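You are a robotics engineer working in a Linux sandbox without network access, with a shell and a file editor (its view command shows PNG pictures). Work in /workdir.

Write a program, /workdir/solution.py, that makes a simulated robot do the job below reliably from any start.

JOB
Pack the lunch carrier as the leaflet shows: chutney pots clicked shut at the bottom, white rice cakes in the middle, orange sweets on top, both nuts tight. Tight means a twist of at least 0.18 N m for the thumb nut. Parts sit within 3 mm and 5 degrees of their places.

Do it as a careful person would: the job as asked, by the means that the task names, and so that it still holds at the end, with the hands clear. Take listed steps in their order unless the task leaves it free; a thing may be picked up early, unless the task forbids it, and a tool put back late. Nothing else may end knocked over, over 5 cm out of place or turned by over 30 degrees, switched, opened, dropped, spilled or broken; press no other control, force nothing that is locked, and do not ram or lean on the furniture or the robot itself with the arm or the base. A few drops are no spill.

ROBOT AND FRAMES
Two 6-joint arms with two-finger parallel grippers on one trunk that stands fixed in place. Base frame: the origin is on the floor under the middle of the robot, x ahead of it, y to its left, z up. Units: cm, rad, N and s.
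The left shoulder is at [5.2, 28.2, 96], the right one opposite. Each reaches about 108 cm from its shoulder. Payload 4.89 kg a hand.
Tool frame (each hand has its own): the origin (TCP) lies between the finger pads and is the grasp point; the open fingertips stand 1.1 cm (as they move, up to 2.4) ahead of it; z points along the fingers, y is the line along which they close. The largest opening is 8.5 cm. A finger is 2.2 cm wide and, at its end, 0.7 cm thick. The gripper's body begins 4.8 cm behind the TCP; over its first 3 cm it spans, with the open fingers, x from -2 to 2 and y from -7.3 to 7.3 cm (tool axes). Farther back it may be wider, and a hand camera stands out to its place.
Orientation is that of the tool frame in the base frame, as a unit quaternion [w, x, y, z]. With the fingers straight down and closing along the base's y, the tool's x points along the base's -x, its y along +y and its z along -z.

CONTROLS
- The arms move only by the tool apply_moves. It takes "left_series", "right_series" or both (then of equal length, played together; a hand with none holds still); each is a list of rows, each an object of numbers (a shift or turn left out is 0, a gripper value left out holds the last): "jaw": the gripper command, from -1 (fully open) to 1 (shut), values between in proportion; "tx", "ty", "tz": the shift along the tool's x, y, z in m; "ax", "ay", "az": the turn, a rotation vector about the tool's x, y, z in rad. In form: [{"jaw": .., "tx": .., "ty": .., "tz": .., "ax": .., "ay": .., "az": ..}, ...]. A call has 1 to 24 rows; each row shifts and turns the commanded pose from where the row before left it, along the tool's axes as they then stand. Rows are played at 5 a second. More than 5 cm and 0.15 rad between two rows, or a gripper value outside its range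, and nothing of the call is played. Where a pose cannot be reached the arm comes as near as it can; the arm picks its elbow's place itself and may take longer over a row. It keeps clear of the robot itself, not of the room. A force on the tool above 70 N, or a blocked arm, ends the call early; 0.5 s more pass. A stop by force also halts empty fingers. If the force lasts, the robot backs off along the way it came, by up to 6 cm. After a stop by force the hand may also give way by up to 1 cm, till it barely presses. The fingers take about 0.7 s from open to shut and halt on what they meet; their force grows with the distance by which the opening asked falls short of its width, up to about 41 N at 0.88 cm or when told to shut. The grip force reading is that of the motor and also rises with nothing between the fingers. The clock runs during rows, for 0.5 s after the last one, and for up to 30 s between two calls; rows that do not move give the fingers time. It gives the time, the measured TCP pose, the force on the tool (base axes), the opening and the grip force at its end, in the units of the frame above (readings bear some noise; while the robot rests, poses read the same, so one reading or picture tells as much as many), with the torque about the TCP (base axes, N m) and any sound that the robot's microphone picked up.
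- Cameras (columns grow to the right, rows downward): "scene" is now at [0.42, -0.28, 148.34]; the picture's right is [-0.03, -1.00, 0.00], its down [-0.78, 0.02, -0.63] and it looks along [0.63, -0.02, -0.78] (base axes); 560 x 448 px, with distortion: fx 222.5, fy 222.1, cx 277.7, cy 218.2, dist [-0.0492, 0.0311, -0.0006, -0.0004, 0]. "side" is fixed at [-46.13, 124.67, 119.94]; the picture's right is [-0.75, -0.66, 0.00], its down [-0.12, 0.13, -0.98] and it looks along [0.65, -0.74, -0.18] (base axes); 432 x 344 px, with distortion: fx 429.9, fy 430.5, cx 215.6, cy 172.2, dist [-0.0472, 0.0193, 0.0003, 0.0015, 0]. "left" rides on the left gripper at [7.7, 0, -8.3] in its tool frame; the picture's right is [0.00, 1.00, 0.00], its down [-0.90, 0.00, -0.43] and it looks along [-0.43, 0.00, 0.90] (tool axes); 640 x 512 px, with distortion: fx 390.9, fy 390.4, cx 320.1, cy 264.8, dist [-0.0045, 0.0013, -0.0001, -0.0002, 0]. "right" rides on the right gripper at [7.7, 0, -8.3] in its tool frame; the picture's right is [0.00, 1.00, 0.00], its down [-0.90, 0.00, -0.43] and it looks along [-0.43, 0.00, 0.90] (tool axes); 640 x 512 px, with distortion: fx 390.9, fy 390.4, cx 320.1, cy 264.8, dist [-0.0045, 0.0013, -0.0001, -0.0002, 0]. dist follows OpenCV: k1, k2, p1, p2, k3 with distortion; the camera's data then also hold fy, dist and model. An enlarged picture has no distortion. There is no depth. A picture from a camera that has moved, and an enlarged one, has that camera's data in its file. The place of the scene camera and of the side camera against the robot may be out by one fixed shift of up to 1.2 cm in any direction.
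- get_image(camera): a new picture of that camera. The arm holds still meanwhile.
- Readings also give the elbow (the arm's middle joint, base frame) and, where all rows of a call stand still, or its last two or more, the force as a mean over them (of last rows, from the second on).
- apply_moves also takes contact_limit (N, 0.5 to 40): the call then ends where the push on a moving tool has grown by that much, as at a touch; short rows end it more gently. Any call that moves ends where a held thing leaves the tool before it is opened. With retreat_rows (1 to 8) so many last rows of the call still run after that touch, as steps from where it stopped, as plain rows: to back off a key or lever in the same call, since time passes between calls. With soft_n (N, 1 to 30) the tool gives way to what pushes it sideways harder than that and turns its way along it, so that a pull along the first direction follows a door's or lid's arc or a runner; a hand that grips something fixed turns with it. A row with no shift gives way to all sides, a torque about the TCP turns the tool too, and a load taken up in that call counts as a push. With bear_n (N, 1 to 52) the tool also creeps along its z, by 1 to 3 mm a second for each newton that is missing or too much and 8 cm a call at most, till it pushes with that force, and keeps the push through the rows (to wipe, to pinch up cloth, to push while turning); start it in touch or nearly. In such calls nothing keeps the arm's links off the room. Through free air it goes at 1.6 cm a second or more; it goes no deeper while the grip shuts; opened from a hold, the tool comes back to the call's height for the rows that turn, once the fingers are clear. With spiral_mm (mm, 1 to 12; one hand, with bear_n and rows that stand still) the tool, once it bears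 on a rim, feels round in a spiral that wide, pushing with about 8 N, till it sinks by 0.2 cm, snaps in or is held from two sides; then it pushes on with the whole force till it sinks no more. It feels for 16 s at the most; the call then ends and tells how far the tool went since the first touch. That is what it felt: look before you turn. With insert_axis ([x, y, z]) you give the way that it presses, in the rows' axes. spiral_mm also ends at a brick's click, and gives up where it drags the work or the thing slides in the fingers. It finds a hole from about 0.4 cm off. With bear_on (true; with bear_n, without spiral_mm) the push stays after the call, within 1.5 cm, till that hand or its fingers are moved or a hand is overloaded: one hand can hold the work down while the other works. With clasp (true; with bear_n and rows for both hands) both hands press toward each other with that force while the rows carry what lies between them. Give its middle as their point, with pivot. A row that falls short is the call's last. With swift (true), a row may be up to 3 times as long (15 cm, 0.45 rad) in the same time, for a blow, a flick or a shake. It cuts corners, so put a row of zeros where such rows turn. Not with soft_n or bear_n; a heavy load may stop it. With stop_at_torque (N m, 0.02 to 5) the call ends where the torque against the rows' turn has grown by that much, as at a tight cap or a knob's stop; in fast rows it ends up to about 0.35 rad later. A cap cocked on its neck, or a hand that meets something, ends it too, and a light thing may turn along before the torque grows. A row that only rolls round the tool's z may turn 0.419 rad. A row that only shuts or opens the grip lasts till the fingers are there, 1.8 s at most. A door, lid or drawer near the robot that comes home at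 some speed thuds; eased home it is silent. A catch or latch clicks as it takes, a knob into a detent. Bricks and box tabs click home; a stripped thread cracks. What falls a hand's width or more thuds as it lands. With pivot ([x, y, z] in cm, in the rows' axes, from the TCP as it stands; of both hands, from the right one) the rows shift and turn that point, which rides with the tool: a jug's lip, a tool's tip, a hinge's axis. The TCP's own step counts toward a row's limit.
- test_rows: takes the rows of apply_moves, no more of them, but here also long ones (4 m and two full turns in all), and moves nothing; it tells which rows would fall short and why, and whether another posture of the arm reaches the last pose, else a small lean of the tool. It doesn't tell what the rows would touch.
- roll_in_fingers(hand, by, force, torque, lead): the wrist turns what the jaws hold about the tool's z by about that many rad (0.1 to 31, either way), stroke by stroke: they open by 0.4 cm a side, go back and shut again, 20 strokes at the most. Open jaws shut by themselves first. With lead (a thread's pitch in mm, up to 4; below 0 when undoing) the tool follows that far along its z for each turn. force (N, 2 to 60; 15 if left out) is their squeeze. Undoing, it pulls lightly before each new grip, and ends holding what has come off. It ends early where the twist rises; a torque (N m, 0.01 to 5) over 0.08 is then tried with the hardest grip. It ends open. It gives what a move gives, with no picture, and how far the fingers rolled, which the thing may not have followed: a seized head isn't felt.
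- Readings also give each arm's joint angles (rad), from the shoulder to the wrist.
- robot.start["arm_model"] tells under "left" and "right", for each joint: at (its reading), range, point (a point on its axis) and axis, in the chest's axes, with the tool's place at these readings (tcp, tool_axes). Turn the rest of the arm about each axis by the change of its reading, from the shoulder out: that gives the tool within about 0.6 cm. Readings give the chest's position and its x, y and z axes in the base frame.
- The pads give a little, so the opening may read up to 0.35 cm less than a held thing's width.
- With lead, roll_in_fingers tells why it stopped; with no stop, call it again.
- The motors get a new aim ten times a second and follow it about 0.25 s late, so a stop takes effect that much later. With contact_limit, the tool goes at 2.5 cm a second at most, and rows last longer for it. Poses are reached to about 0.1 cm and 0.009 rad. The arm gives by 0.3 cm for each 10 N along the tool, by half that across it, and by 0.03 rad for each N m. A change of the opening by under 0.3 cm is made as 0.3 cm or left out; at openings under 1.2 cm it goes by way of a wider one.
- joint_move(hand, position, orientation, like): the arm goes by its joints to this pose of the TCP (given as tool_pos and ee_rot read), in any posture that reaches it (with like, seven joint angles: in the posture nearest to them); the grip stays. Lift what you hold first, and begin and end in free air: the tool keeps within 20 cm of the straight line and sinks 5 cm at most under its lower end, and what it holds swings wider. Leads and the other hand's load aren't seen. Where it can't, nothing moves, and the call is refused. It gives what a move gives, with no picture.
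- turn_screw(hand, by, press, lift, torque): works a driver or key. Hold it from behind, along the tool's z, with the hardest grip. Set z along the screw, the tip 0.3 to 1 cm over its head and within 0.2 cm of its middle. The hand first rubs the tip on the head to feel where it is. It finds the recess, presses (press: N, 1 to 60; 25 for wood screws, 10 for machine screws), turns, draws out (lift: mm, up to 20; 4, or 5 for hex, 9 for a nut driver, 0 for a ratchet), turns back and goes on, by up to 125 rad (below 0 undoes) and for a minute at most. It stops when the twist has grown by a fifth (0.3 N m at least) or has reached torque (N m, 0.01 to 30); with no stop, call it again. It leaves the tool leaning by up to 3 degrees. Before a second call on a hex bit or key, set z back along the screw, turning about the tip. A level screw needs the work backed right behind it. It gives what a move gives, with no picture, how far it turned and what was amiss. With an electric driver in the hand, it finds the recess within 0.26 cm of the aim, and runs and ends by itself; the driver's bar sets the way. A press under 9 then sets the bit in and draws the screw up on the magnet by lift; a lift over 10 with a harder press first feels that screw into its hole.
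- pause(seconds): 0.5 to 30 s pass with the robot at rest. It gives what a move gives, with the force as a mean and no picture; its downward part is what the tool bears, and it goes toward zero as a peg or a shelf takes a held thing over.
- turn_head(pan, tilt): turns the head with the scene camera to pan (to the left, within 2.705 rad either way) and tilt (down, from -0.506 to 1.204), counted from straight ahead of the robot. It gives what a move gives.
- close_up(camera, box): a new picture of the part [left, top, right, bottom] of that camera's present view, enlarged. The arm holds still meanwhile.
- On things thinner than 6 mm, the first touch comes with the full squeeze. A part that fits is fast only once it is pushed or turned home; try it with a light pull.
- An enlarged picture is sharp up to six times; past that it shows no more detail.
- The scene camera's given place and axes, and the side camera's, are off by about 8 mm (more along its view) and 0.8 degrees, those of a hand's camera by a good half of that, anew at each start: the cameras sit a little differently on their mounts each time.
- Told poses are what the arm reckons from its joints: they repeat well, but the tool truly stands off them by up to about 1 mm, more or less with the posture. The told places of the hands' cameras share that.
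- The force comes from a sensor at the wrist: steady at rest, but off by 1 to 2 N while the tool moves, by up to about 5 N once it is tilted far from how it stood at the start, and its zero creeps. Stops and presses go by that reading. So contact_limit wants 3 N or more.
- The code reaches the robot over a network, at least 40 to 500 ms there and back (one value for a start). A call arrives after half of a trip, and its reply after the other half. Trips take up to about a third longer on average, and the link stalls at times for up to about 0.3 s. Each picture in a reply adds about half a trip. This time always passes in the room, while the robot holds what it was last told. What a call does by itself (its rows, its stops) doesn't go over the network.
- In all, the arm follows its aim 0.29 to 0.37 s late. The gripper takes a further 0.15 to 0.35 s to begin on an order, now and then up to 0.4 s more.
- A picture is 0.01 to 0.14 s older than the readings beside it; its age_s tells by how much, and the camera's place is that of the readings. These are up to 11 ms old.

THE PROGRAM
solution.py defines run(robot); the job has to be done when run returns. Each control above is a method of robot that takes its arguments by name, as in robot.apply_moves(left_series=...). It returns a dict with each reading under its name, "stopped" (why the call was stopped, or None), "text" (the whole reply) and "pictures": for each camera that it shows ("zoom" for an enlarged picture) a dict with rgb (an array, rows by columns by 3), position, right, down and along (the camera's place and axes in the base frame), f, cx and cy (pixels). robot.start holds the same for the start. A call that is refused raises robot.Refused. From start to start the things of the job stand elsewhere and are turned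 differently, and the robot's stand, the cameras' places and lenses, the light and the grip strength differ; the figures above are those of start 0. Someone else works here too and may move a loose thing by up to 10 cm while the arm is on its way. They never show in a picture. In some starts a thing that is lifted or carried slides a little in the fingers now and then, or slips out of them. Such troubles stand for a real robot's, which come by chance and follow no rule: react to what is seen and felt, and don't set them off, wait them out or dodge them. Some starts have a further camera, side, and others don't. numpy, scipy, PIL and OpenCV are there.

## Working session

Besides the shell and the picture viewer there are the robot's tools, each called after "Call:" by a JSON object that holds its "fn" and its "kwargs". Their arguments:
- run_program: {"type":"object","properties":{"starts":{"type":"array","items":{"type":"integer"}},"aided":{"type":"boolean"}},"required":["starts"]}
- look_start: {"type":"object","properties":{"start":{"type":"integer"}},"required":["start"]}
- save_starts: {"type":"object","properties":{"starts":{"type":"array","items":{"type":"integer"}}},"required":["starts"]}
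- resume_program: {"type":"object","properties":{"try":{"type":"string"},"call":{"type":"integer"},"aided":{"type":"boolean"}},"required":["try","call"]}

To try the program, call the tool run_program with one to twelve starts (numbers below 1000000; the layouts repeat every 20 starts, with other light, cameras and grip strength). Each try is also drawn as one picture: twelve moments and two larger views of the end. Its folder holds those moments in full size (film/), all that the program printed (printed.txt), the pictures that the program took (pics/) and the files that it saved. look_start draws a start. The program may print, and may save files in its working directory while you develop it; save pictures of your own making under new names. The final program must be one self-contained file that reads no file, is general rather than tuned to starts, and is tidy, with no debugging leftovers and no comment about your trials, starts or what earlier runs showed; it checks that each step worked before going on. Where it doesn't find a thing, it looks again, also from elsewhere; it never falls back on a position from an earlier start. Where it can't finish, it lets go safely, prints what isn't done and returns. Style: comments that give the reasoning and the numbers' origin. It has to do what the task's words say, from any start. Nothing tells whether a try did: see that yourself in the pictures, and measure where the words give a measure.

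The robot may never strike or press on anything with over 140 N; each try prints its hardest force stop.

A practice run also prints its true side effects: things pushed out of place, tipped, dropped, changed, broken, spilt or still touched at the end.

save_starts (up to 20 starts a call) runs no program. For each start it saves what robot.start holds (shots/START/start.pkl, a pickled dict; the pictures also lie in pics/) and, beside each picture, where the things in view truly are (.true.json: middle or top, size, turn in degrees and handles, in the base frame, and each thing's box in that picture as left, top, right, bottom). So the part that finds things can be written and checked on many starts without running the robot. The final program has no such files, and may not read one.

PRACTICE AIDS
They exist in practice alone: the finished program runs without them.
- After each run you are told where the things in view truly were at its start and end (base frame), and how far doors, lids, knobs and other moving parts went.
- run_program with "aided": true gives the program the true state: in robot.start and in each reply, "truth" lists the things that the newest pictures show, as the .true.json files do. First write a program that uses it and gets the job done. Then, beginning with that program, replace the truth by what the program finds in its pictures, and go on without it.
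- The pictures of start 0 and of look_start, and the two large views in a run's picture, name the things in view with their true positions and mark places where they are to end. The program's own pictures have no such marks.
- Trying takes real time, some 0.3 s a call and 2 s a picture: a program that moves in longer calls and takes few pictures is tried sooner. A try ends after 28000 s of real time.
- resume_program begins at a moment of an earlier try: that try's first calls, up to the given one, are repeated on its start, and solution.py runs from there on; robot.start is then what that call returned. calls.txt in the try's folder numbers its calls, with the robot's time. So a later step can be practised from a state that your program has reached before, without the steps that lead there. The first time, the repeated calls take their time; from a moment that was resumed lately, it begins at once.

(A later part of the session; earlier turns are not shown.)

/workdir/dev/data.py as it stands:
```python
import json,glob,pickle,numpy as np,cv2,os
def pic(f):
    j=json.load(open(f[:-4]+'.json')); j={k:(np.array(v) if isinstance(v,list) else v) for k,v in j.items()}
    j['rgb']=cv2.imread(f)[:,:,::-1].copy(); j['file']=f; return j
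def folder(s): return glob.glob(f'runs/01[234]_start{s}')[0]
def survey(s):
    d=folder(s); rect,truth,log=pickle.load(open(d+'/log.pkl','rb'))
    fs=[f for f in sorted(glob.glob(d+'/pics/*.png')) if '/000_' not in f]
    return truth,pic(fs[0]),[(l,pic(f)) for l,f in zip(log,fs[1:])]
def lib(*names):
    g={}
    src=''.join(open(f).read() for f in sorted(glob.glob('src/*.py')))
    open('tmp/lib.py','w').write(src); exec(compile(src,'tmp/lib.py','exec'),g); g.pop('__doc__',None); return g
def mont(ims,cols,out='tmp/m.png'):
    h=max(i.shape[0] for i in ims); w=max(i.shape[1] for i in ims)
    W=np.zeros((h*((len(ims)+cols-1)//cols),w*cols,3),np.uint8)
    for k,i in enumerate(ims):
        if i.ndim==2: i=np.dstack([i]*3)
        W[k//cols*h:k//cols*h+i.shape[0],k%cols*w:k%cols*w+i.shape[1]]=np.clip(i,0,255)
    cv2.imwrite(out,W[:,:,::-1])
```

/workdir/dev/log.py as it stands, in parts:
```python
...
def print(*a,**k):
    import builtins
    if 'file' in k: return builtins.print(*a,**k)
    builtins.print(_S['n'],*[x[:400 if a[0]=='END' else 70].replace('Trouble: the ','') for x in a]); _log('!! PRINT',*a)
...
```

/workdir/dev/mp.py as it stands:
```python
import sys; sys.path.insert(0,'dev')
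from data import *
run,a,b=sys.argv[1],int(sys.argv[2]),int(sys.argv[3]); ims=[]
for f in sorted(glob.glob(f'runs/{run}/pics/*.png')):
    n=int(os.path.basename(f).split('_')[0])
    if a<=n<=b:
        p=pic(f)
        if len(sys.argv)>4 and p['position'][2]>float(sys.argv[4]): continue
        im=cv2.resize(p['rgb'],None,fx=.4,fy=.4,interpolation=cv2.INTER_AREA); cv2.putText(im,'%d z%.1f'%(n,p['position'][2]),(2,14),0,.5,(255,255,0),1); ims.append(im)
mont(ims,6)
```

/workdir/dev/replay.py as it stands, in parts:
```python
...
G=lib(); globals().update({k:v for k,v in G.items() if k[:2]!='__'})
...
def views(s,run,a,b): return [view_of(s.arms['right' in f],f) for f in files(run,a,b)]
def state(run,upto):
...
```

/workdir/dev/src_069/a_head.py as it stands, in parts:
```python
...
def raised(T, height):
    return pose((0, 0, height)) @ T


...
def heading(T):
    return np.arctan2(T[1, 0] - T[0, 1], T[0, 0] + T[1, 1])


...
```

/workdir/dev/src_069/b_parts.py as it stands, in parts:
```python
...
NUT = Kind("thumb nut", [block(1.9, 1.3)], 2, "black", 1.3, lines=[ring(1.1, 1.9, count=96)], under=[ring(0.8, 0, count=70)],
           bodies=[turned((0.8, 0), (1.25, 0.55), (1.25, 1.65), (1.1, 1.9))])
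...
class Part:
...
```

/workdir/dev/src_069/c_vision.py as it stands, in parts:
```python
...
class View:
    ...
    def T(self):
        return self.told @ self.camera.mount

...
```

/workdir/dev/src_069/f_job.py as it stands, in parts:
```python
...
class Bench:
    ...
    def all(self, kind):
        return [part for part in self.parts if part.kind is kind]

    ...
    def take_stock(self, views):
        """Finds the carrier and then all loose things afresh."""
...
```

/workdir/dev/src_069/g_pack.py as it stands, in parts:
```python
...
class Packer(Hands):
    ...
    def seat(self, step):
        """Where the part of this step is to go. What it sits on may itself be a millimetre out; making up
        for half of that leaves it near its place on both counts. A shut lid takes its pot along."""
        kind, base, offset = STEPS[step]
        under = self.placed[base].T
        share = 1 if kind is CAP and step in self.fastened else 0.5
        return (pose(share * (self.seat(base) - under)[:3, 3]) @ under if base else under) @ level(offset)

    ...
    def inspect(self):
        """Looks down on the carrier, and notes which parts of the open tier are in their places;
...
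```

View /workdir/runs/070_start149/film.png

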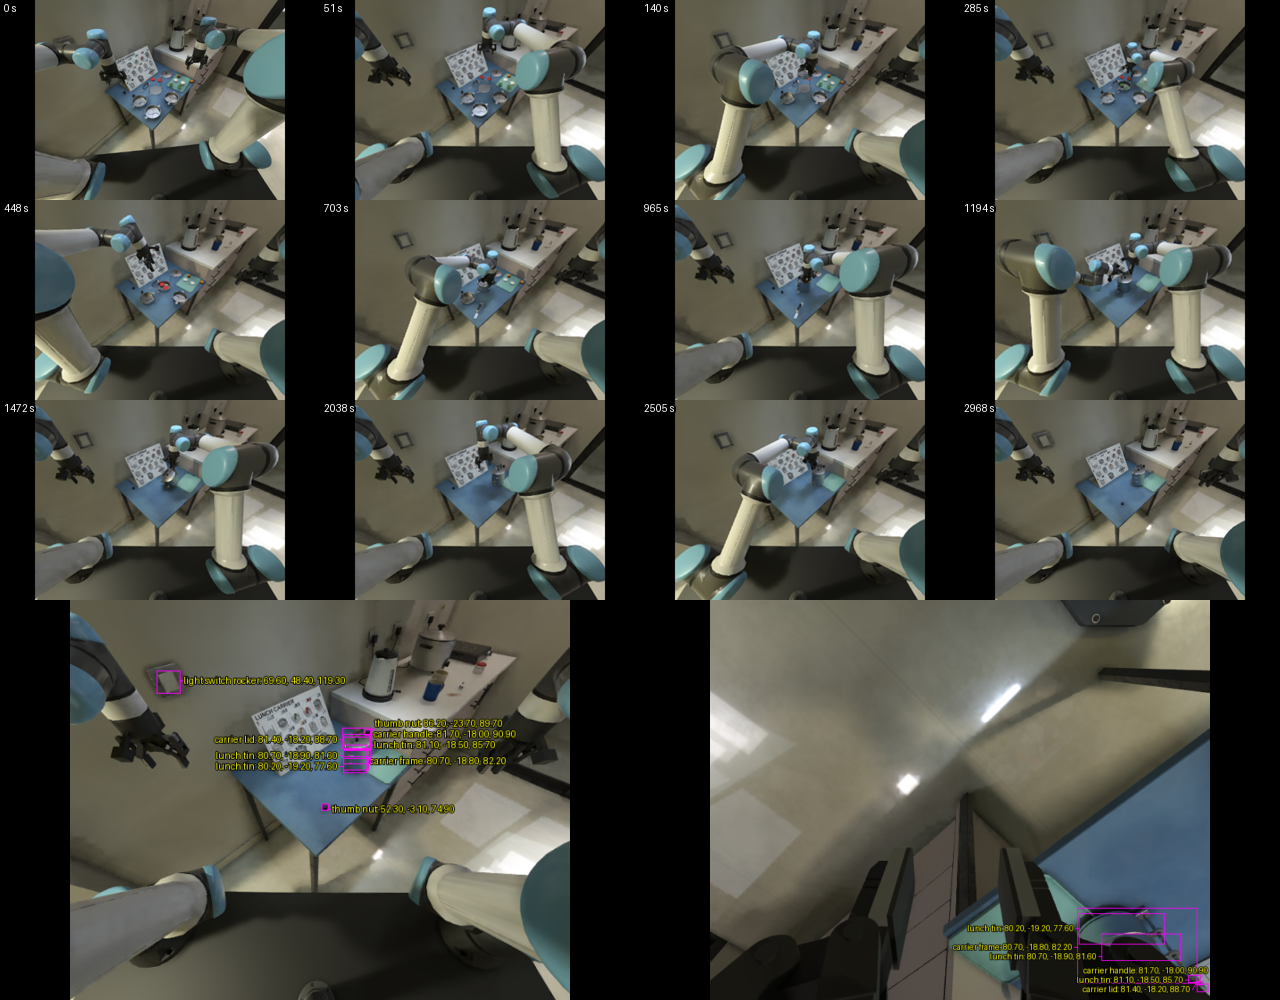

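```bash
cd /workdir && cat src/f_job.py
```

```text
# ---------------------------------------------------------------- the workplace

FLAT = np.array([0.3, 0.3, 0, 0, 0, 0.05])      # how far a standing thing may be from where it is thought
SEEN = 0.5                                      # agreement above which a thing counts as seen

# The leaflet's steps: what goes on, onto the part of which step (0 is the frame), and where on it.
STEPS = dict(enumerate([
    (TIN, 0, (0, 0, 0.6)), (POT, 1, (0, WELL_Y, FLOOR)), (POT, 1, (0, -WELL_Y, FLOOR)),
    (CAP, 2, (0, 0, 1.9)), (CAP, 3, (0, 0, 1.9)),
    (TIN, 0, (0, 0, 4.7)), (CAKE, 6, (0, WELL_Y, FLOOR)), (CAKE, 6, (0, -WELL_Y, FLOOR)),
    (TIN, 0, (0, 0, 8.8)), (SWEET, 9, (0, WELL_Y, FLOOR)), (SWEET, 9, (0, -WELL_Y, FLOOR)),
    (LID, 0, (0, 0, 12.8)), (HANDLE, 0, (0, 0, 13.6)), (NUT, 0, (ROD_X, 0, 14.6)), (NUT, 0, (-ROD_X, 0, 14.6))], 1))


def flat(kind):
    return FLAT * ((6, 1, 1, 1, 1, 0.4) if kind is LEAFLET else (1, 1, 1, 1, 1, kind.period > 0))


def viewpoint(target, yaw, lean, distance):
    """The tool pose at which the hand's camera has the target in its middle."""
    return hand_pose(target, yaw, lean) @ pose(-np.array([7.7, 0, -8.3]) - distance * np.array([-0.43, 0, 0.9]))


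class Bench:
    """What stands where, and the two arms that move among it."""

    def __init__(self, robot):
        self.robot = robot
        self.arms = [Arm(robot, "left"), Arm(robot, "right")]
        self.table, self.walls = None, []
        self.parts = []     # all that has been found
        self.placed = {}    # those that make up the carrier so far, by their step
        self.last_seen = None
        self.busy = None    # the arm that was sent somewhere last

    def all(self, kind):
        return [part for part in self.parts if part.kind is kind]

    @property
    def loose(self):
        return [part for part in self.parts if part.kind in GRIPS and part not in self.placed.values()]

    @property
    def covers(self):
        """Tins or the lid that lie on the carrier instead of sitting on its rods."""
        return [part for part in self.loose if part.kind in (TIN, LID) and apart(part.T, self.placed[0].T) < ROD_X]

    @property
    def missing(self):
        return [kind for kind in KINDS if len(self.all(kind)) < kind.count]

    @property
    def tier(self):
        """The step of the uppermost part that is threaded on both rods, or that of the frame."""
        return max(step for step, part in self.placed.items() if part.kind.period)

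    @property
    def next_step(self):
        return min(set(STEPS) - set(self.placed), default=None)

    @property
    def obstacles(self):
        return [self.table, *self.walls, *self.parts]

    def air(self, height):
        """The space just over the table, as a thing to keep out of."""
        return Part(Kind("air", [block(height, half=self.table.kind.blocks[0][2:4])]), self.table.T)

    def set_table(self, table):
        """The table stands in a corner. Behind its far left edge is a wall, from which a light switch
        stands out; behind its far right edge is a counter with a kettle on it. The arms stand on a
        shelf, 16 cm under their shoulders."""
        shelf = Kind("shelf", [block(0, half=(14, 60), at=(7, 0), bottom=-8)])
        self.table, self.walls = table, [Part(shelf, raised(level(self.robot.start["chest position"]), -16))]
        half = np.array(table.kind.blocks[0][2:4])
        for outward in np.diag(-np.sign(inv(table.T)[:2, 3])):
            steps = [(-2.5, 200)] if table.T[1, :2] @ outward > 0 else [(0.5, 19), (5, 200)]
            slabs = [block(top, half=100 - 80 * np.abs(outward), at=outward * (half + 20 + gap)) for gap, top in steps]
            self.walls.append(Part(Kind("wall", slabs), table.T))

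    # ---- moving about

    def other(self, arm):
        return self.arms[arm is self.arms[0]]

    def travel(self, arm, goal, height=3.5):
        """Takes the hand to goal, crossing no lower than height, above the low things on the table."""
        other, hubs = self.other(arm), self.table.T[:3, 3] + [(-22, 0.2 * arm.base[1], 32), (-18, 0.65 * arm.base[1], 32)]
        obstacles = self.obstacles + [self.air(height)]
        if not other.parked:
            obstacles.append(other.bulk(other.aim, hand_spheres(other.width)))
        way = plan_path(arm, goal, arm.width, obstacles, hubs)
        self.busy, arm.parked = arm, False
        arm.move(*way, step=3.0 if arm.held else 4.5)
        if np.linalg.norm((arm.aim - arm.pose)[:3, 3]) > 0.25:      # stops shift the commanded pose of both arms
            arm.aim = arm.pose

    def go(self, arm, goal, height=3.5):
        """Like travel, but the other arm makes room first, unless it is holding something down."""
        if not self.other(arm).pressing:
            self.park(self.other(arm))
        self.travel(arm, goal, height)

    def rest(self, arm):
        return hand_pose(self.table.T[:3, 3] + (-38, 1.05 * arm.base[1], 36), 0)

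    def park(self, arm):
        if not arm.parked:
            self.travel(arm, self.rest(arm))
            arm.parked = True

    def view(self, arm, target, distance, yaw, lean, height=3.5):
        """A picture of target from the clear pose nearest to this yaw and lean, or None."""
        choices = np.array(list(itertools.product(np.radians(np.arange(-180, 180, 15)), np.radians((-25, -12, 0, 12, 25)))))
        poses = np.array([viewpoint(target, *choice, distance) for choice in choices])
        cost = awkwardness(arm, poses, OPEN, self.obstacles + [self.air(height)], margin=2.0)
        cost += wrap(choices[:, 0] - yaw) ** 2 + 10 * (choices[:, 1] - lean) ** 2
        if np.isinf(cost.min()):
            return None
        self.go(arm, poses[cost.argmin()], height)
        if arm.width < OPEN - 0.3:
            arm.jaws(OPEN)
        return arm.look()

    # ---- finding things

    def overview(self, arm, yaw):
        """Pictures of the table's middle and of its quarters on this arm's side, from above
        everything that stands on it."""
        half = np.array(self.table.kind.blocks[0][2:4])
        targets = [carry(self.table.T, (*(half * share), 0)) for share in
                   ((0, 0), (0.5, 0.5), (0.5, -0.5), (-0.5, -0.5), (-0.5, 0.5))]
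        views = [self.view(arm, target, 47, yaw, -0.3, LEAFLET.height - 2) for target in sorted(targets, key=lambda p: -p[0])
                 if (target - self.table.T[:3, 3])[1] * np.sign(arm.base[1]) > -10]
        if not any(views):
            raise Trouble(f"the {arm.side} hand does not get over the table")
        return [view for view in views if view]

    def calibrate(self, arm, yaw):
        """Finds how the hand's camera truly sits, and the table's height, from the tins seen from
        all round. Threading the rods needs about a millimetre; the told mount is out by up to ten."""
        arm.camera = Camera()
        views = self.overview(arm, yaw)
        arm.camera.table_tint = learn_table_tint(views, self.table)
        tins = [Part(TIN, T) for _, T in propose(TIN, views, self.table, TIN.count)]
        freedom = (1, 1, 2, 0, 0, 0.2)
        adjust(tins, views, freedom, (12, 9, 6, 4, 3, 2), cameras=[arm.camera])
        tins = [tin for tin in tins if agreement(tin, views) > SEEN]
        if not tins:
            raise Trouble("no tin in sight")
        nearest = min(tins, key=lambda tin: tin.T[0, 3])
        ahead = arm.bearing(nearest.T)
        for turn, lean in ((-2.1, 0), (-1.0, 0.2), (0, -0.44), (1.0, 0), (2.1, 0)):
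            views.append(self.view(arm, carry(nearest.T, (0, 0, 4)), 29, ahead + turn, lean, ROD_TOP + 1))
        views = [view for view in views if view]
        for reaches in ((12, 9, 6, 4), (3, 2, 1.5, 1.5)):
            adjust(tins, views, freedom, reaches, cameras=[arm.camera])
            for view in views:
                view.mask_fingers()
        if agreement(nearest, views) < 0.65:
            raise Trouble(f"the pictures of the {arm.side} camera do not agree")
        return views, np.mean([tin.T[2, 3] for tin in tins])

    def prepare(self, yaw):
        """Finds the table and all that is on it; another yaw gives other points of view."""
        self.robot.turn_head(pan=yaw / 3, tilt=0.9)
        # The usual 75 cm of a table serve until its height has been measured.
        self.set_table(find_table([View(self.robot.get_image(camera="scene")["pictures"]["scene"], Camera())], 75.0))
        self.parts, self.busy = [], None
        for arm in self.arms:
            arm.move(raised(arm.aim, max(0, self.rest(arm)[2, 3] - 4 - arm.aim[2, 3])), self.rest(arm))
            arm.parked = True
        (left, left_z), (right, right_z) = (self.calibrate(arm, yaw) for arm in self.arms)
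        self.set_table(find_table(left + right, (left_z + right_z) / 2))
        self.take_stock(left + right)
        self.last_seen = self.table.T[:3, 3]
        if self.missing:
            raise Trouble(f"a {self.missing[0].name} is not in sight")

    def stand(self, kind, T):
        """The pose T, at the height of what lies under it: the tray's floor or the table."""
        on_tray = kind in GRIPS and any(tray.beside(T[:3, 3]) < 0 for tray in self.all(TRAY))
        return level((*T[:2, 3], self.table.T[2, 3] + FLOOR * on_tray), heading(T))

    def take_stock(self, views):
        """Finds the carrier and then all loose things afresh."""
        if self.placed:
            self.find_carrier(views)
        self.parts = list(self.placed.values())
        for kind in self.missing:
            rated = []
            for score, T in propose(kind, views, self.table, kind.count + 3):
                part = Part(kind, self.stand(kind, T))
                rated.append((locate(part, views, flat(kind), self.parts), score, part))
            for agreed, score, part in sorted(rated, key=lambda r: -r[0] - r[1]):
                taken = in_leaflet(kind, part.middle, self.parts) or any(
                    apart(part.T, other.T) < min(kind.radius, other.kind.radius) / 2
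                    for other in self.parts if other.kind not in (TRAY, LEAFLET))
                if agreed > SEEN and agreed + score > 1 and not taken and kind in self.missing:
                    self.parts.append(part)
        if not self.placed:
            if not self.all(FRAME):
                raise Trouble("the frame is not in sight")
            # The far rod is counted first: fewer grasps reach it, so it gets the choice of both nuts.
            frame = self.placed[0] = self.all(FRAME)[0]
            frame.T = level(frame.T[:3, 3], wrap(heading(frame.T), np.pi))

    def find_carrier(self, views):
        """Finds it by its uppermost disc, which may be one that has just slid down the rods. Its height
        tells that disc from a loose one, or else the rods do. If something covers it, it is left as it was."""
        frame = self.placed[0]
        top = [part for _, part in sorted(self.placed.items()) if part.kind in (FRAME, TIN, LID)][-1]
        discs = [top] + [Part(kind, frame.T @ level(offset))
                         for step, (kind, _, offset) in STEPS.items() if step == self.next_step and kind in (TIN, LID)]
        rated = [(SEEN, np.eye(4))]
        for disc in discs:
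            height = disc.T[2, 3] - self.table.T[2, 3]
            for _, T in [(0, disc.T)] + propose(disc.kind, views, Part(self.table.kind, raised(self.table.T, height)), 5):
                # A moved carrier is taken to have turned by less than a quarter turn.
                found = Part(disc.kind, level(T[:3, 3], heading(disc.T) + wrap(heading(T) - heading(disc.T), np.pi)))
                rest = [Part(part.kind, found.T @ inv(disc.T) @ part.T) for part in self.placed.values() if part is not disc]
                agreed = locate(found, views, FLAT, rest)
                shift = found.T @ inv(disc.T)
                if height < 3:
                    agreed = min(agreed, locate(Part(FRAME, shift @ frame.T, BARE_RODS), views, FLAT / 4, [found]))
                if disc is not top and agreed > SEEN:
                    # A new disc may merely lie on the carrier, beside the rods; then the old top shows under it.
                    under = Part(top.kind, top.T)
                    if locate(under, views, FLAT, [found]) > SEEN and apart(under.T, found.T) > 0.6:
                        shift = under.T @ inv(top.T)
                rated.append((agreed, shift))
        self.shift_carrier(max(rated, key=first)[1])

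    def shift_carrier(self, shift):
        for part in self.placed.values():
            part.T = shift @ part.T

    def see(self, part, view, freedom):
        """Whether a close picture shows the part near its supposed pose; if so, that is brought up
        to date. One picture tells little about depth: that is left free for the fit, since a wide part's size
        shows the millimetre by which the camera is out, but it is not believed. A nut in the hand's shadow shows
        only half of its edges, and so does the handle under the nuts. An open pot has the outline of its lid
        and a well that of a sweet, but not the colour."""
        supposed, kind = part.T, part.kind
        depth = unit(part.middle - view.T[:3, 3]) if freedom[2] else np.array([0, 0, 1])
        agreed = locate(part, [view], np.add(freedom, (0, 0, 0.1 * (kind in (TIN, LID)), 0, 0, 0)), self.parts)
        part.T = pose(depth * (depth @ (supposed - part.T)[:3, 3])) @ part.T
        if agreed > (0.4 if kind in (NUT, HANDLE) else 0.6) and (kind not in (CAP, SWEET) or colour_share(part, view) > 0.2):
            return True
        part.T = supposed
        return False

    def follow_carrier(self, view, freedom):
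        """Brings the pose of the whole carrier up to date by a close picture of its top part."""
        top = self.placed[self.tier]
        supposed = top.T
        seen = self.see(top, view, freedom)
        shift, top.T = top.T @ inv(supposed), supposed
        self.shift_carrier(shift)
        return seen

    def find_rods(self, view):
        """The eyelets have a millimetre of play on the rods, so these are measured by themselves, starting
        from the eyelets' middles. Tells whether they show clearly."""
        frame, top = self.placed[0], self.placed[self.tier].T
        frame.T = level((*top[:2, 3], frame.T[2, 3]), heading(frame.T) + wrap(heading(top) - heading(frame.T), np.pi))
        ends = Part(FRAME, frame.T, ROD_ENDS)
        agreed = locate(ends, [view], FLAT / 3, [part for part in self.parts if part is not frame])
        if agreed > 0.35:
            frame.T = ends.T
        return agreed > 0.6

    def close_views(self, part):
        """Pictures of a part from above and from around it, by the arm that is nearer."""
        arm = min(self.arms, key=lambda arm: np.linalg.norm(arm.base - part.middle))
        views = [self.view(arm, part.middle, 19 + 1.5 * part.kind.radius, arm.bearing(part.T) + yaw, lean)
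                 for yaw, lean in ((-2.0, 0.2), (-0.6, 0.44), (0.4, -0.44), (1.7, 0.3))]
        return [view for view in views if view]

    def examine(self, part):
        """Finds out how a part really lies that may have fallen; tells whether it is there at all."""
        kind, views = part.kind, self.close_views(part)
        self.parts.remove(part)
        if not views:
            return False
        rating, part = Search(kind, views, self.parts, self.table).find(part.middle, 0.7 + 0.25 * kind.radius)
        if rating < 0.2:    # what mirror images and shadows can reach
            return False
        if tilt(part.T) * kind.radius < 0.25:
            upright = level(part.middle - (0, 0, kind.height / 2), heading(part.T))
            standing = self.stand(kind, upright)
            part = Part(kind, standing if upright[2, 3] - standing[2, 3] < 0.25 else upright)
        self.parts.append(part)
        return True

    def seek(self, kind, views):
        """Looks for a lost part right under where it was last seen, and then wherever it may have rolled.
        That leaves out the leaflet, whose drawings offer edges for any outline."""
        for spread in (3, 12):
            self.parts.append(Search(kind, views, self.parts, self.table).find(self.last_seen, spread)[1])
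            if self.examine(self.parts[-1]):
                return
            for view, leaflet in itertools.product(views, self.all(LEAFLET)):
                view.mask(carry(leaflet.T, leaflet.look.lines[0]))
```

```bash
cd /workdir && python3 dev/mp.py 070_start149 558 780; grep -n "" runs/070_start149/calls.txt | sed -n '655,740p' | awk '{printf "%s %s %s | ",$1,$2,substr($4,1,3)}' | sed 's/[0-9]*://g'
```

```text
655 1374.7 app | 656 1375.0 get | 657 1377.7 app | 658 1377.9 get | 659 1380.6 app | 660 1380.9 get | 661 1383.6 app | 662 1383.9 get | 663 1396.6 app | 664 1397.0 get | 665 1421.9 app | 666 1422.2 get | 667 1425.9 app | 668 1426.1 get | 669 1429.8 app | 670 1430.1 get | 671 1433.7 app | 672 1433.9 get | 673 1446.9 app | 674 1452.6 app | 675 1452.9 get | 676 1454.4 app | 677 1457.5 app | 678 1459.7 app | 679 1459.9 get | 680 1462.0 app | 681 1465.1 app | 682 1465.4 get | 683 1466.0 get | 684 1469.7 app | 685 1470.0 get | 686 1471.6 app | 687 1472.9 app | 688 1474.3 app | 689 1475.5 app | 690 1476.9 app | 691 1478.4 app | 692 1480.3 app | 693 1484.2 app | 694 1488.4 app | 695 1488.7 get | 696 1491.2 app | 697 1491.4 get | 698 1494.1 app | 699 1494.4 get | 700 1497.5 app | 701 1497.7 get | 702 1501.2 app | 703 1505.8 app | 704 1507.5 app | 705 1507.8 get | 706 1510.9 app | 707 1511.1 get | 708 1514.2 app | 709 1514.5 get | 710 1517.6 app | 711 1517.9 get | 712 1531.5 app | 713 1537.2 app | 714 1537.5 get | 715 1540.6 app | 716 1540.9 get | 717 1544.0 app | 718 1544.2 get | 719 1547.3 app | 720 1547.6 get | 721 1558.6 app | 722 1558.9 get | 723 1560.3 app | 724 1562.2 app | 725 1568.0 app | 726 1568.2 get | 727 1570.9 app | 728 1571.2 get | 729 1574.1 app | 730 1574.4 get | 731 1577.4 app | 732 1577.7 get | 733 1581.4 app | 734 1585.7 app | 735 1586.0 get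 | 736 1588.9 app | 737 1589.1 get | 738 1592.0 app | 739 1592.3 get | 740 1594.8 app | 
```

View /workdir/tmp/m.png

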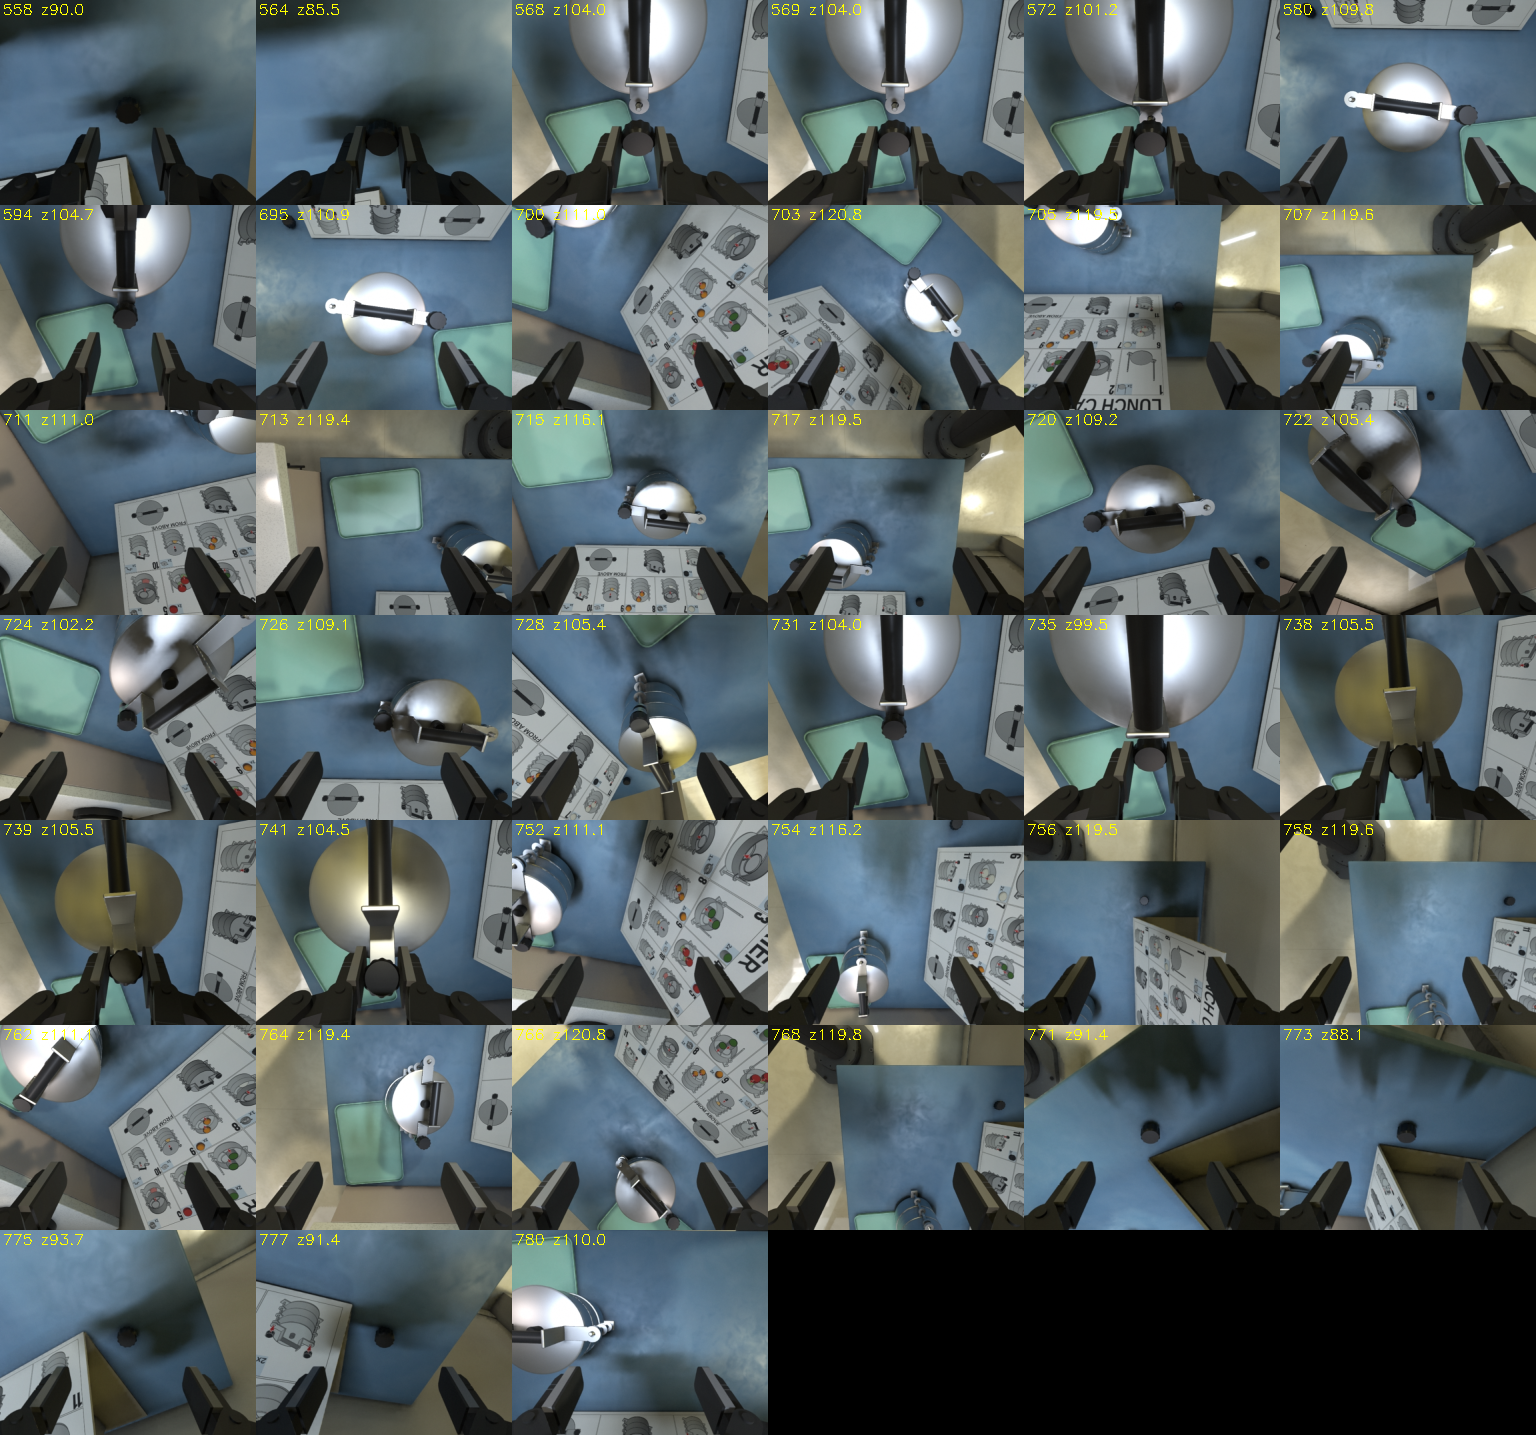

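```bash
cd /workdir && cat dev/data.py | head -30; cat src/d_arm.py | sed -n 1,168p
```

```text
import json,glob,pickle,numpy as np,cv2,os
def pic(f):
    j=json.load(open(f[:-4]+'.json')); j={k:(np.array(v) if isinstance(v,list) else v) for k,v in j.items()}
    j['rgb']=cv2.imread(f)[:,:,::-1].copy(); j['file']=f; return j
def folder(s): return glob.glob(f'runs/01[234]_start{s}')[0]
def survey(s):
    d=folder(s); rect,truth,log=pickle.load(open(d+'/log.pkl','rb'))
    fs=[f for f in sorted(glob.glob(d+'/pics/*.png')) if '/000_' not in f]
    return truth,pic(fs[0]),[(l,pic(f)) for l,f in zip(log,fs[1:])]
def lib(*names):
    g={}
    src=''.join(open(f).read() for f in sorted(glob.glob('src/*.py')))
    open('tmp/lib.py','w').write(src); exec(compile(src,'tmp/lib.py','exec'),g); g.pop('__doc__',None); return g
def mont(ims,cols,out='tmp/m.png'):
    h=max(i.shape[0] for i in ims); w=max(i.shape[1] for i in ims)
    W=np.zeros((h*((len(ims)+cols-1)//cols),w*cols,3),np.uint8)
    for k,i in enumerate(ims):
        if i.ndim==2: i=np.dstack([i]*3)
        W[k//cols*h:k//cols*h+i.shape[0],k%cols*w:k%cols*w+i.shape[1]]=np.clip(i,0,255)
    cv2.imwrite(out,W[:,:,::-1])


# ---------------------------------------------------------------- one arm

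OPEN = 8.5
# Link lengths, from the arm model: TCP to wrist, wrist link, the wrist's sideways offset
# from the plane of the arm, upper arm and forearm.
TO_WRIST, WRIST_LINK, WRIST_OFFSET, UPPER_ARM, FOREARM = 24.2, 10.0, 13.4, 42.5, 39.2


class Arm:
    """Turns goals in the base frame into rows. Rows count from the commanded pose, not from
    the measured one, so that is kept track of here, as aim."""

    def __init__(self, robot, side):
        self.robot, self.side, self.reply = robot, side, robot.start
        self.base = np.add(robot.start["arm_model"][side]["point"][0], robot.start["chest position"])
        self.aim = self.pose
        self.camera = Camera()
        self.held, self.held_at = None, None    # the part in the fingers and its pose in the tool frame
        self.grip, self.taken_from = None, None     # how and where it was picked up
        self.parked, self.pressing = False, False
        self.heard = ""

    def read(self, name):
        return self.reply[f"{self.side}_{name}"]

    @property
    def pose(self):
        w, x, y, z = self.read("ee_rot")
        return pose(self.read("tool_pos"), Rotation.from_quat([x, y, z, w]).as_rotvec())

    @property
    def width(self):
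        return self.read("grip_width")

    @property
    def force(self):
        return np.array(self.read("ft_force"))

    @property
    def holding(self):
        """Empty fingers read up to 0.2 N, unless they are shut on each other."""
        return self.read("gripper_force") > 0.5 and abs(self.width - self.grip.width) < self.grip.spread

    def bearing(self, T):
        """The direction, seen from above, in which the arm points for these tool poses."""
        x, y, _ = np.moveaxis(T[..., :3, 3] - TO_WRIST * T[..., :3, 2] - self.base, -1, 0)
        return np.arctan2(y, x) + np.sign(self.base[1]) * np.arcsin(np.minimum(WRIST_OFFSET / np.hypot(x, y), 1))

    def posture(self, T, tool_spheres):
        """For many tool poses: the reach that is left (negative if none), the last joint's angle,
        and the spheres of the hand, the wrist and the forearm's outer half."""
        bearing = self.bearing(T)
        ahead = np.column_stack([np.cos(bearing), np.sin(bearing), 0 * bearing])
        left = np.cross((0, 0, 1), ahead)
        link = np.cross(T[:, :3, 2], left)
        link /= np.linalg.norm(link, axis=1, keepdims=True)
        wrist = T[:, :3, 3] - TO_WRIST * T[:, :3, 2]
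        knee = wrist - WRIST_LINK * link
        end = knee + np.sign(self.base[1]) * WRIST_OFFSET * left
        out, up = ((end - self.base) * ahead).sum(1), end[:, 2] - self.base[2]
        stretch = np.hypot(out, up)
        slope = np.arctan2(up, out) - np.arccos(np.clip(
            (stretch ** 2 + FOREARM ** 2 - UPPER_ARM ** 2) / (2 * stretch * FOREARM), -1, 1))
        forearm = np.cos(slope)[:, None] * ahead + np.outer(np.sin(slope), (0, 0, 1))
        roll = np.arctan2((link * T[:, :3, 1]).sum(1), -(link * T[:, :3, 0]).sum(1))
        links = [np.linspace(a, b, 4, axis=1) for a, b in
                 ((wrist + 2 * link, knee), (knee + 0.15 * (knee - end), end), (end, end - 20 * forearm))]
        middles = np.concatenate([tool_spheres[:, :3] @ T[:, :3, :3].transpose(0, 2, 1) + T[:, None, :3, 3], *links], 1)
        # The last joint stops at 3.05 rad, and a hand that points far outwards meets its own forearm.
        free = (stretch > 30) & (np.abs(roll) < 2.9) & (np.sign(self.base[1]) * (T[:, :3, 2] * left).sum(1) < 0.8)
        spare = np.where(free, UPPER_ARM + FOREARM - stretch, -1)
        return spare, roll, middles, np.r_[tool_spheres[:, 3], np.full(12, 4.6)]

    def bulk(self, tool, tool_spheres):
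        """The room that it takes up at this tool pose, as an obstacle for the other arm."""
        _, _, middles, radii = self.posture(tool[None], tool_spheres)
        return Part(Kind("arm", [block(z + r, r, at=(x, y), bottom=z - r) for (x, y, z), r in zip(middles[0], radii)]), pose())

    def line(self, A, B, step=4.0):
        """Poses from A to B, no further apart than a row may be. The hand turns the way round
        that keeps the last joint off its end stop."""
        ends = []
        for T in (A, B):
            yaw = self.bearing(T) + wrap(heading(T @ FINGERS_DOWN) - self.bearing(T))
            ends.append(np.r_[T[:3, 3], yaw, turn_of(level((0, 0, 0), -yaw) @ T @ FINGERS_DOWN)])
        change = ends[1] - ends[0]
        # The arm stops 0.3 s late and gives 33 N per cm; at 1.2 cm a row downwards, meeting
        # something unforeseen adds at most 60 N to the 70 N at which it stops.
        count = int(max(np.linalg.norm(change[:3]) / step, -change[2] / 1.2, np.linalg.norm(change[3:]) / 0.135)) + 1
        return [level(q[:3], q[3]) @ pose(turn=q[4:]) @ FINGERS_DOWN for q in np.linspace(*ends, count + 1)[1:]]

    def take_reply(self, reply):
        self.reply = reply
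        self.heard += str(reply.get("heard", ""))
        if self.held:
            self.held.T = self.pose @ self.held_at
        return reply["stopped"] or ("out of reach" if "out of reach" in reply["text"] else None)

    def play(self, rows, **options):
        return self.take_reply(self.robot.apply_moves(**{f"{self.side}_series": rows}, **options))

    def move(self, *goals, step=4.0, feel=None):
        """Straight lines through the goals. With feel it ends at a push of that many newtons,
        and tells whether it did; any other stop is trouble."""
        path = [self.aim]
        for goal in goals:
            path += self.line(path[-1], goal, step)
        path.append(path[-1])   # a still row lets the arm catch up before a picture or reading
        rows = [dict(zip(("tx", "ty", "tz", "ax", "ay", "az"), map(float, np.r_[T[:3, 3] / 100, turn_of(T)])))
                for T in (inv(A) @ B for A, B in zip(path, path[1:]))]
        for chunk in (rows[k:k + 24] for k in range(0, len(rows), 24)):
            stopped = self.play(chunk, **({"contact_limit": feel} if feel and len(chunk) > 1 else {}))
            if not stopped:
                continue
            reached = np.argmin([np.abs(T - self.pose).sum() for T in path])
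            if "as much as was asked" in stopped:
                # The aim stays on the line, as far along as the tool got.
                way = unit(path[-1][:3, 3] - path[0][:3, 3])
                self.aim = pose(way * ((self.pose - path[reached])[:3, 3] @ way)) @ path[reached]
                return True
            self.aim = self.pose
            if "left the tool" not in stopped or not self.held:
                raise Trouble(stopped)
            if not self.holding:
                raise Trouble(f"the {self.held.kind.name} has slipped out")
            # Food is held so lightly that it is sometimes told lost while the fingers still have it.
            return self.move(*path[reached + 1:-1], step=step, feel=feel)
        self.aim = path[-1]
        return False

    def settle(self, goal, point=(0, 0, 0)):
        """Brings a point of the tool frame to where goal has it, making up for the millimetre
        by which the arm stops short of its aim."""
        self.move(goal, step=1.0)
        for _ in range(2):
            short = carry(goal, point) - carry(self.pose, point)
            if np.linalg.norm(short[:2]) > 0.035:
                self.move(pose(np.clip(0.8 * short, -0.3, 0.3)) @ self.aim)

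    def sink(self, depth, feel, step=0.5):
        return self.move(raised(self.aim, -depth), step=step, feel=feel)

    def twist(self, angle, step=0.4, **limit):
        """Turns the hand about its own axis; tells whether a torque has stopped it."""
        count = int(abs(angle) / step) + 1
        stopped = self.play([{"az": float(angle / count)}] * count, **limit)
        self.aim = self.pose if stopped else self.aim @ pose(turn=(0, 0, angle))
        if stopped and "torque" not in stopped:
            raise Trouble(stopped)
        return bool(stopped)

    def jaws(self, width, gently=False):
        """The fingers halt where a light thing gives way before them; then the order is repeated.
        At full speed they overshoot into a soft cake, so gently they end on their smallest steps,
        and are given time until their motor is down to what the cake can bear."""
        for _ in range(6):
            steps = [width + more for more in (0.9, 0.6, 0.3) if gently and width + more < self.width - 0.3]
            if self.play([{"jaw": float(1 - 2 * opening / OPEN)} for opening in (*steps, width)]):
                self.aim = self.pose
            elif not gently or self.read("gripper_force") < 7:
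                return

    def look(self, scale=1.0):
        fingers = hand_spheres(self.width)
        fingers[:, :3] = carry(self.pose, fingers[:, :3])
        return View(self.robot.get_image(camera=self.side)["pictures"][self.side], self.camera, fingers, scale)
```

```bash
cd /workdir && cat > tmp/t9.py <<'E'
import sys; sys.path.insert(0,'dev')
from replay import *
run='070_start149'; s=state(run,13)
nuts=s.all(NUT); print('nuts',[n.T[:3,3] for n in nuts])
n=min(nuts,key=lambda n:n.T[1,3]); s.parts.remove(n); s.placed[14]=Part(NUT,raised(s.seat(14),-.6)); s.parts.append(s.placed[14]); s.fastened.add(14); s.attempts[14]=1
L=G['locate']
def loc(part,views,freedom,others=(),**k):
    q=L(part,views,freedom,others,**k); print('   fit',part.kind.name,len(views),'q %.2f'%q,part.T[:3,3],np.degrees(heading(part.T)).round(1)); return q
G['locate']=loc
P=G['propose']
def prop(kind,*a):
    r=P(kind,*a)
    if kind is NUT: print('   proposals',[(round(x,2),T[:2,3]) for x,T in r])
    return r
G['propose']=prop
def insp(k):
    v=views(s,run,k,k)[0]; s.view=lambda *a,**k:v; print('inspect',k,s.inspect(),sorted(s.placed)[-2:],'seat',s.seat(14)[:3,3],'loose',[p.T[:3,3] for p in s.loose])
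insp(695)
s.take_stock(views(s,run,700,717)); print('loose',[p.T[:3,3] for p in s.loose])
insp(720)
E
OMP_NUM_THREADS=1 python3 tmp/t9.py 2>&1 | cut -c1-200
```

```text
nuts [array([65.29, 15.69, 74.01]), array([70.26, 24.69, 74.01])]
   fit handle 1 q 0.70 [70.88 -5.05 87.61] -52.2
   fit thumb nut 1 q 0.72 [ 75.36 -10.94  88.01] -52.2
   fit frame 1 q 1.00 [70.9  -5.12 74.01] -51.9
inspect 695 True [13, 14] seat [ 75.46 -10.94  88.61] loose [array([70.26, 24.69, 74.01])]
   fit carrier lid 8 q 0.65 [70.87 -5.17 86.81] -53.9
   fit carrier lid 8 q 0.66 [70.8  -5.11 86.81] -54.6
   fit carrier lid 8 q 0.20 [77.99 18.45 86.81] -93.8
   fit carrier lid 8 q 0.12 [66.66 -4.46 86.81] -60.6
   fit carrier lid 8 q 0.06 [71.28 -9.84 86.81] -33.3
   fit carrier lid 8 q 0.07 [71.24 -0.15 86.81] -47.2
   fit leaflet 8 q 0.87 [86.12  4.07 74.01] -45.0
   fit leaflet 8 q 0.15 [94.16 11.32 74.01] 136.4
   fit leaflet 8 q 0.16 [86.79 18.17 74.01] 137.5
   fit leaflet 8 q 0.60 [79.71 10.47 74.01] -44.9
   fit tray 8 q 0.80 [ 80.35 -30.76  74.01] 142.9
   fit tray 8 q 0.41 [ 77.12 -28.34  74.01] 143.4
   fit tray 8 q 0.16 [ 85.04 -29.87  74.01] 52.3
   fit tray 8 q 0.32 [ 74.23 -25.95  74.01] 142.3
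   proposals [(np.float64(0.66), array([70.38, 24.87])), (np.float64(0.46), array([32.13,  2.37])), (np.float64(0.41), array([76.88, 42.37])), (np.float64(0.41), array([119.13,  -0.13])), (np.float64(
   fit thumb nut 8 q 0.48 [70.26 24.67 74.01] 0.0
   fit thumb nut 8 q 0.22 [32.3   2.1  74.01] 0.0
   fit thumb nut 8 q 0.13 [76.48 41.74 74.01] 0.0
   fit thumb nut 8 q 0.13 [119.98  -0.02  74.01] 0.0
   fit thumb nut 8 q 0.10 [45.07 15.49 74.01] 0.0
loose []
   fit handle 1 q 0.76 [70.76 -4.9  87.61] -52.2
   fit thumb nut 1 q 0.10 [66.36  0.69 88.61] -51.9
   fit thumb nut 1 q 0.75 [ 75.2  -10.77  88.01] -52.2
   fit frame 1 q 0.89 [70.76 -4.97 74.01] -51.7
inspect 720 True [13, 14] seat [ 75.35 -10.78  88.61] loose []
```

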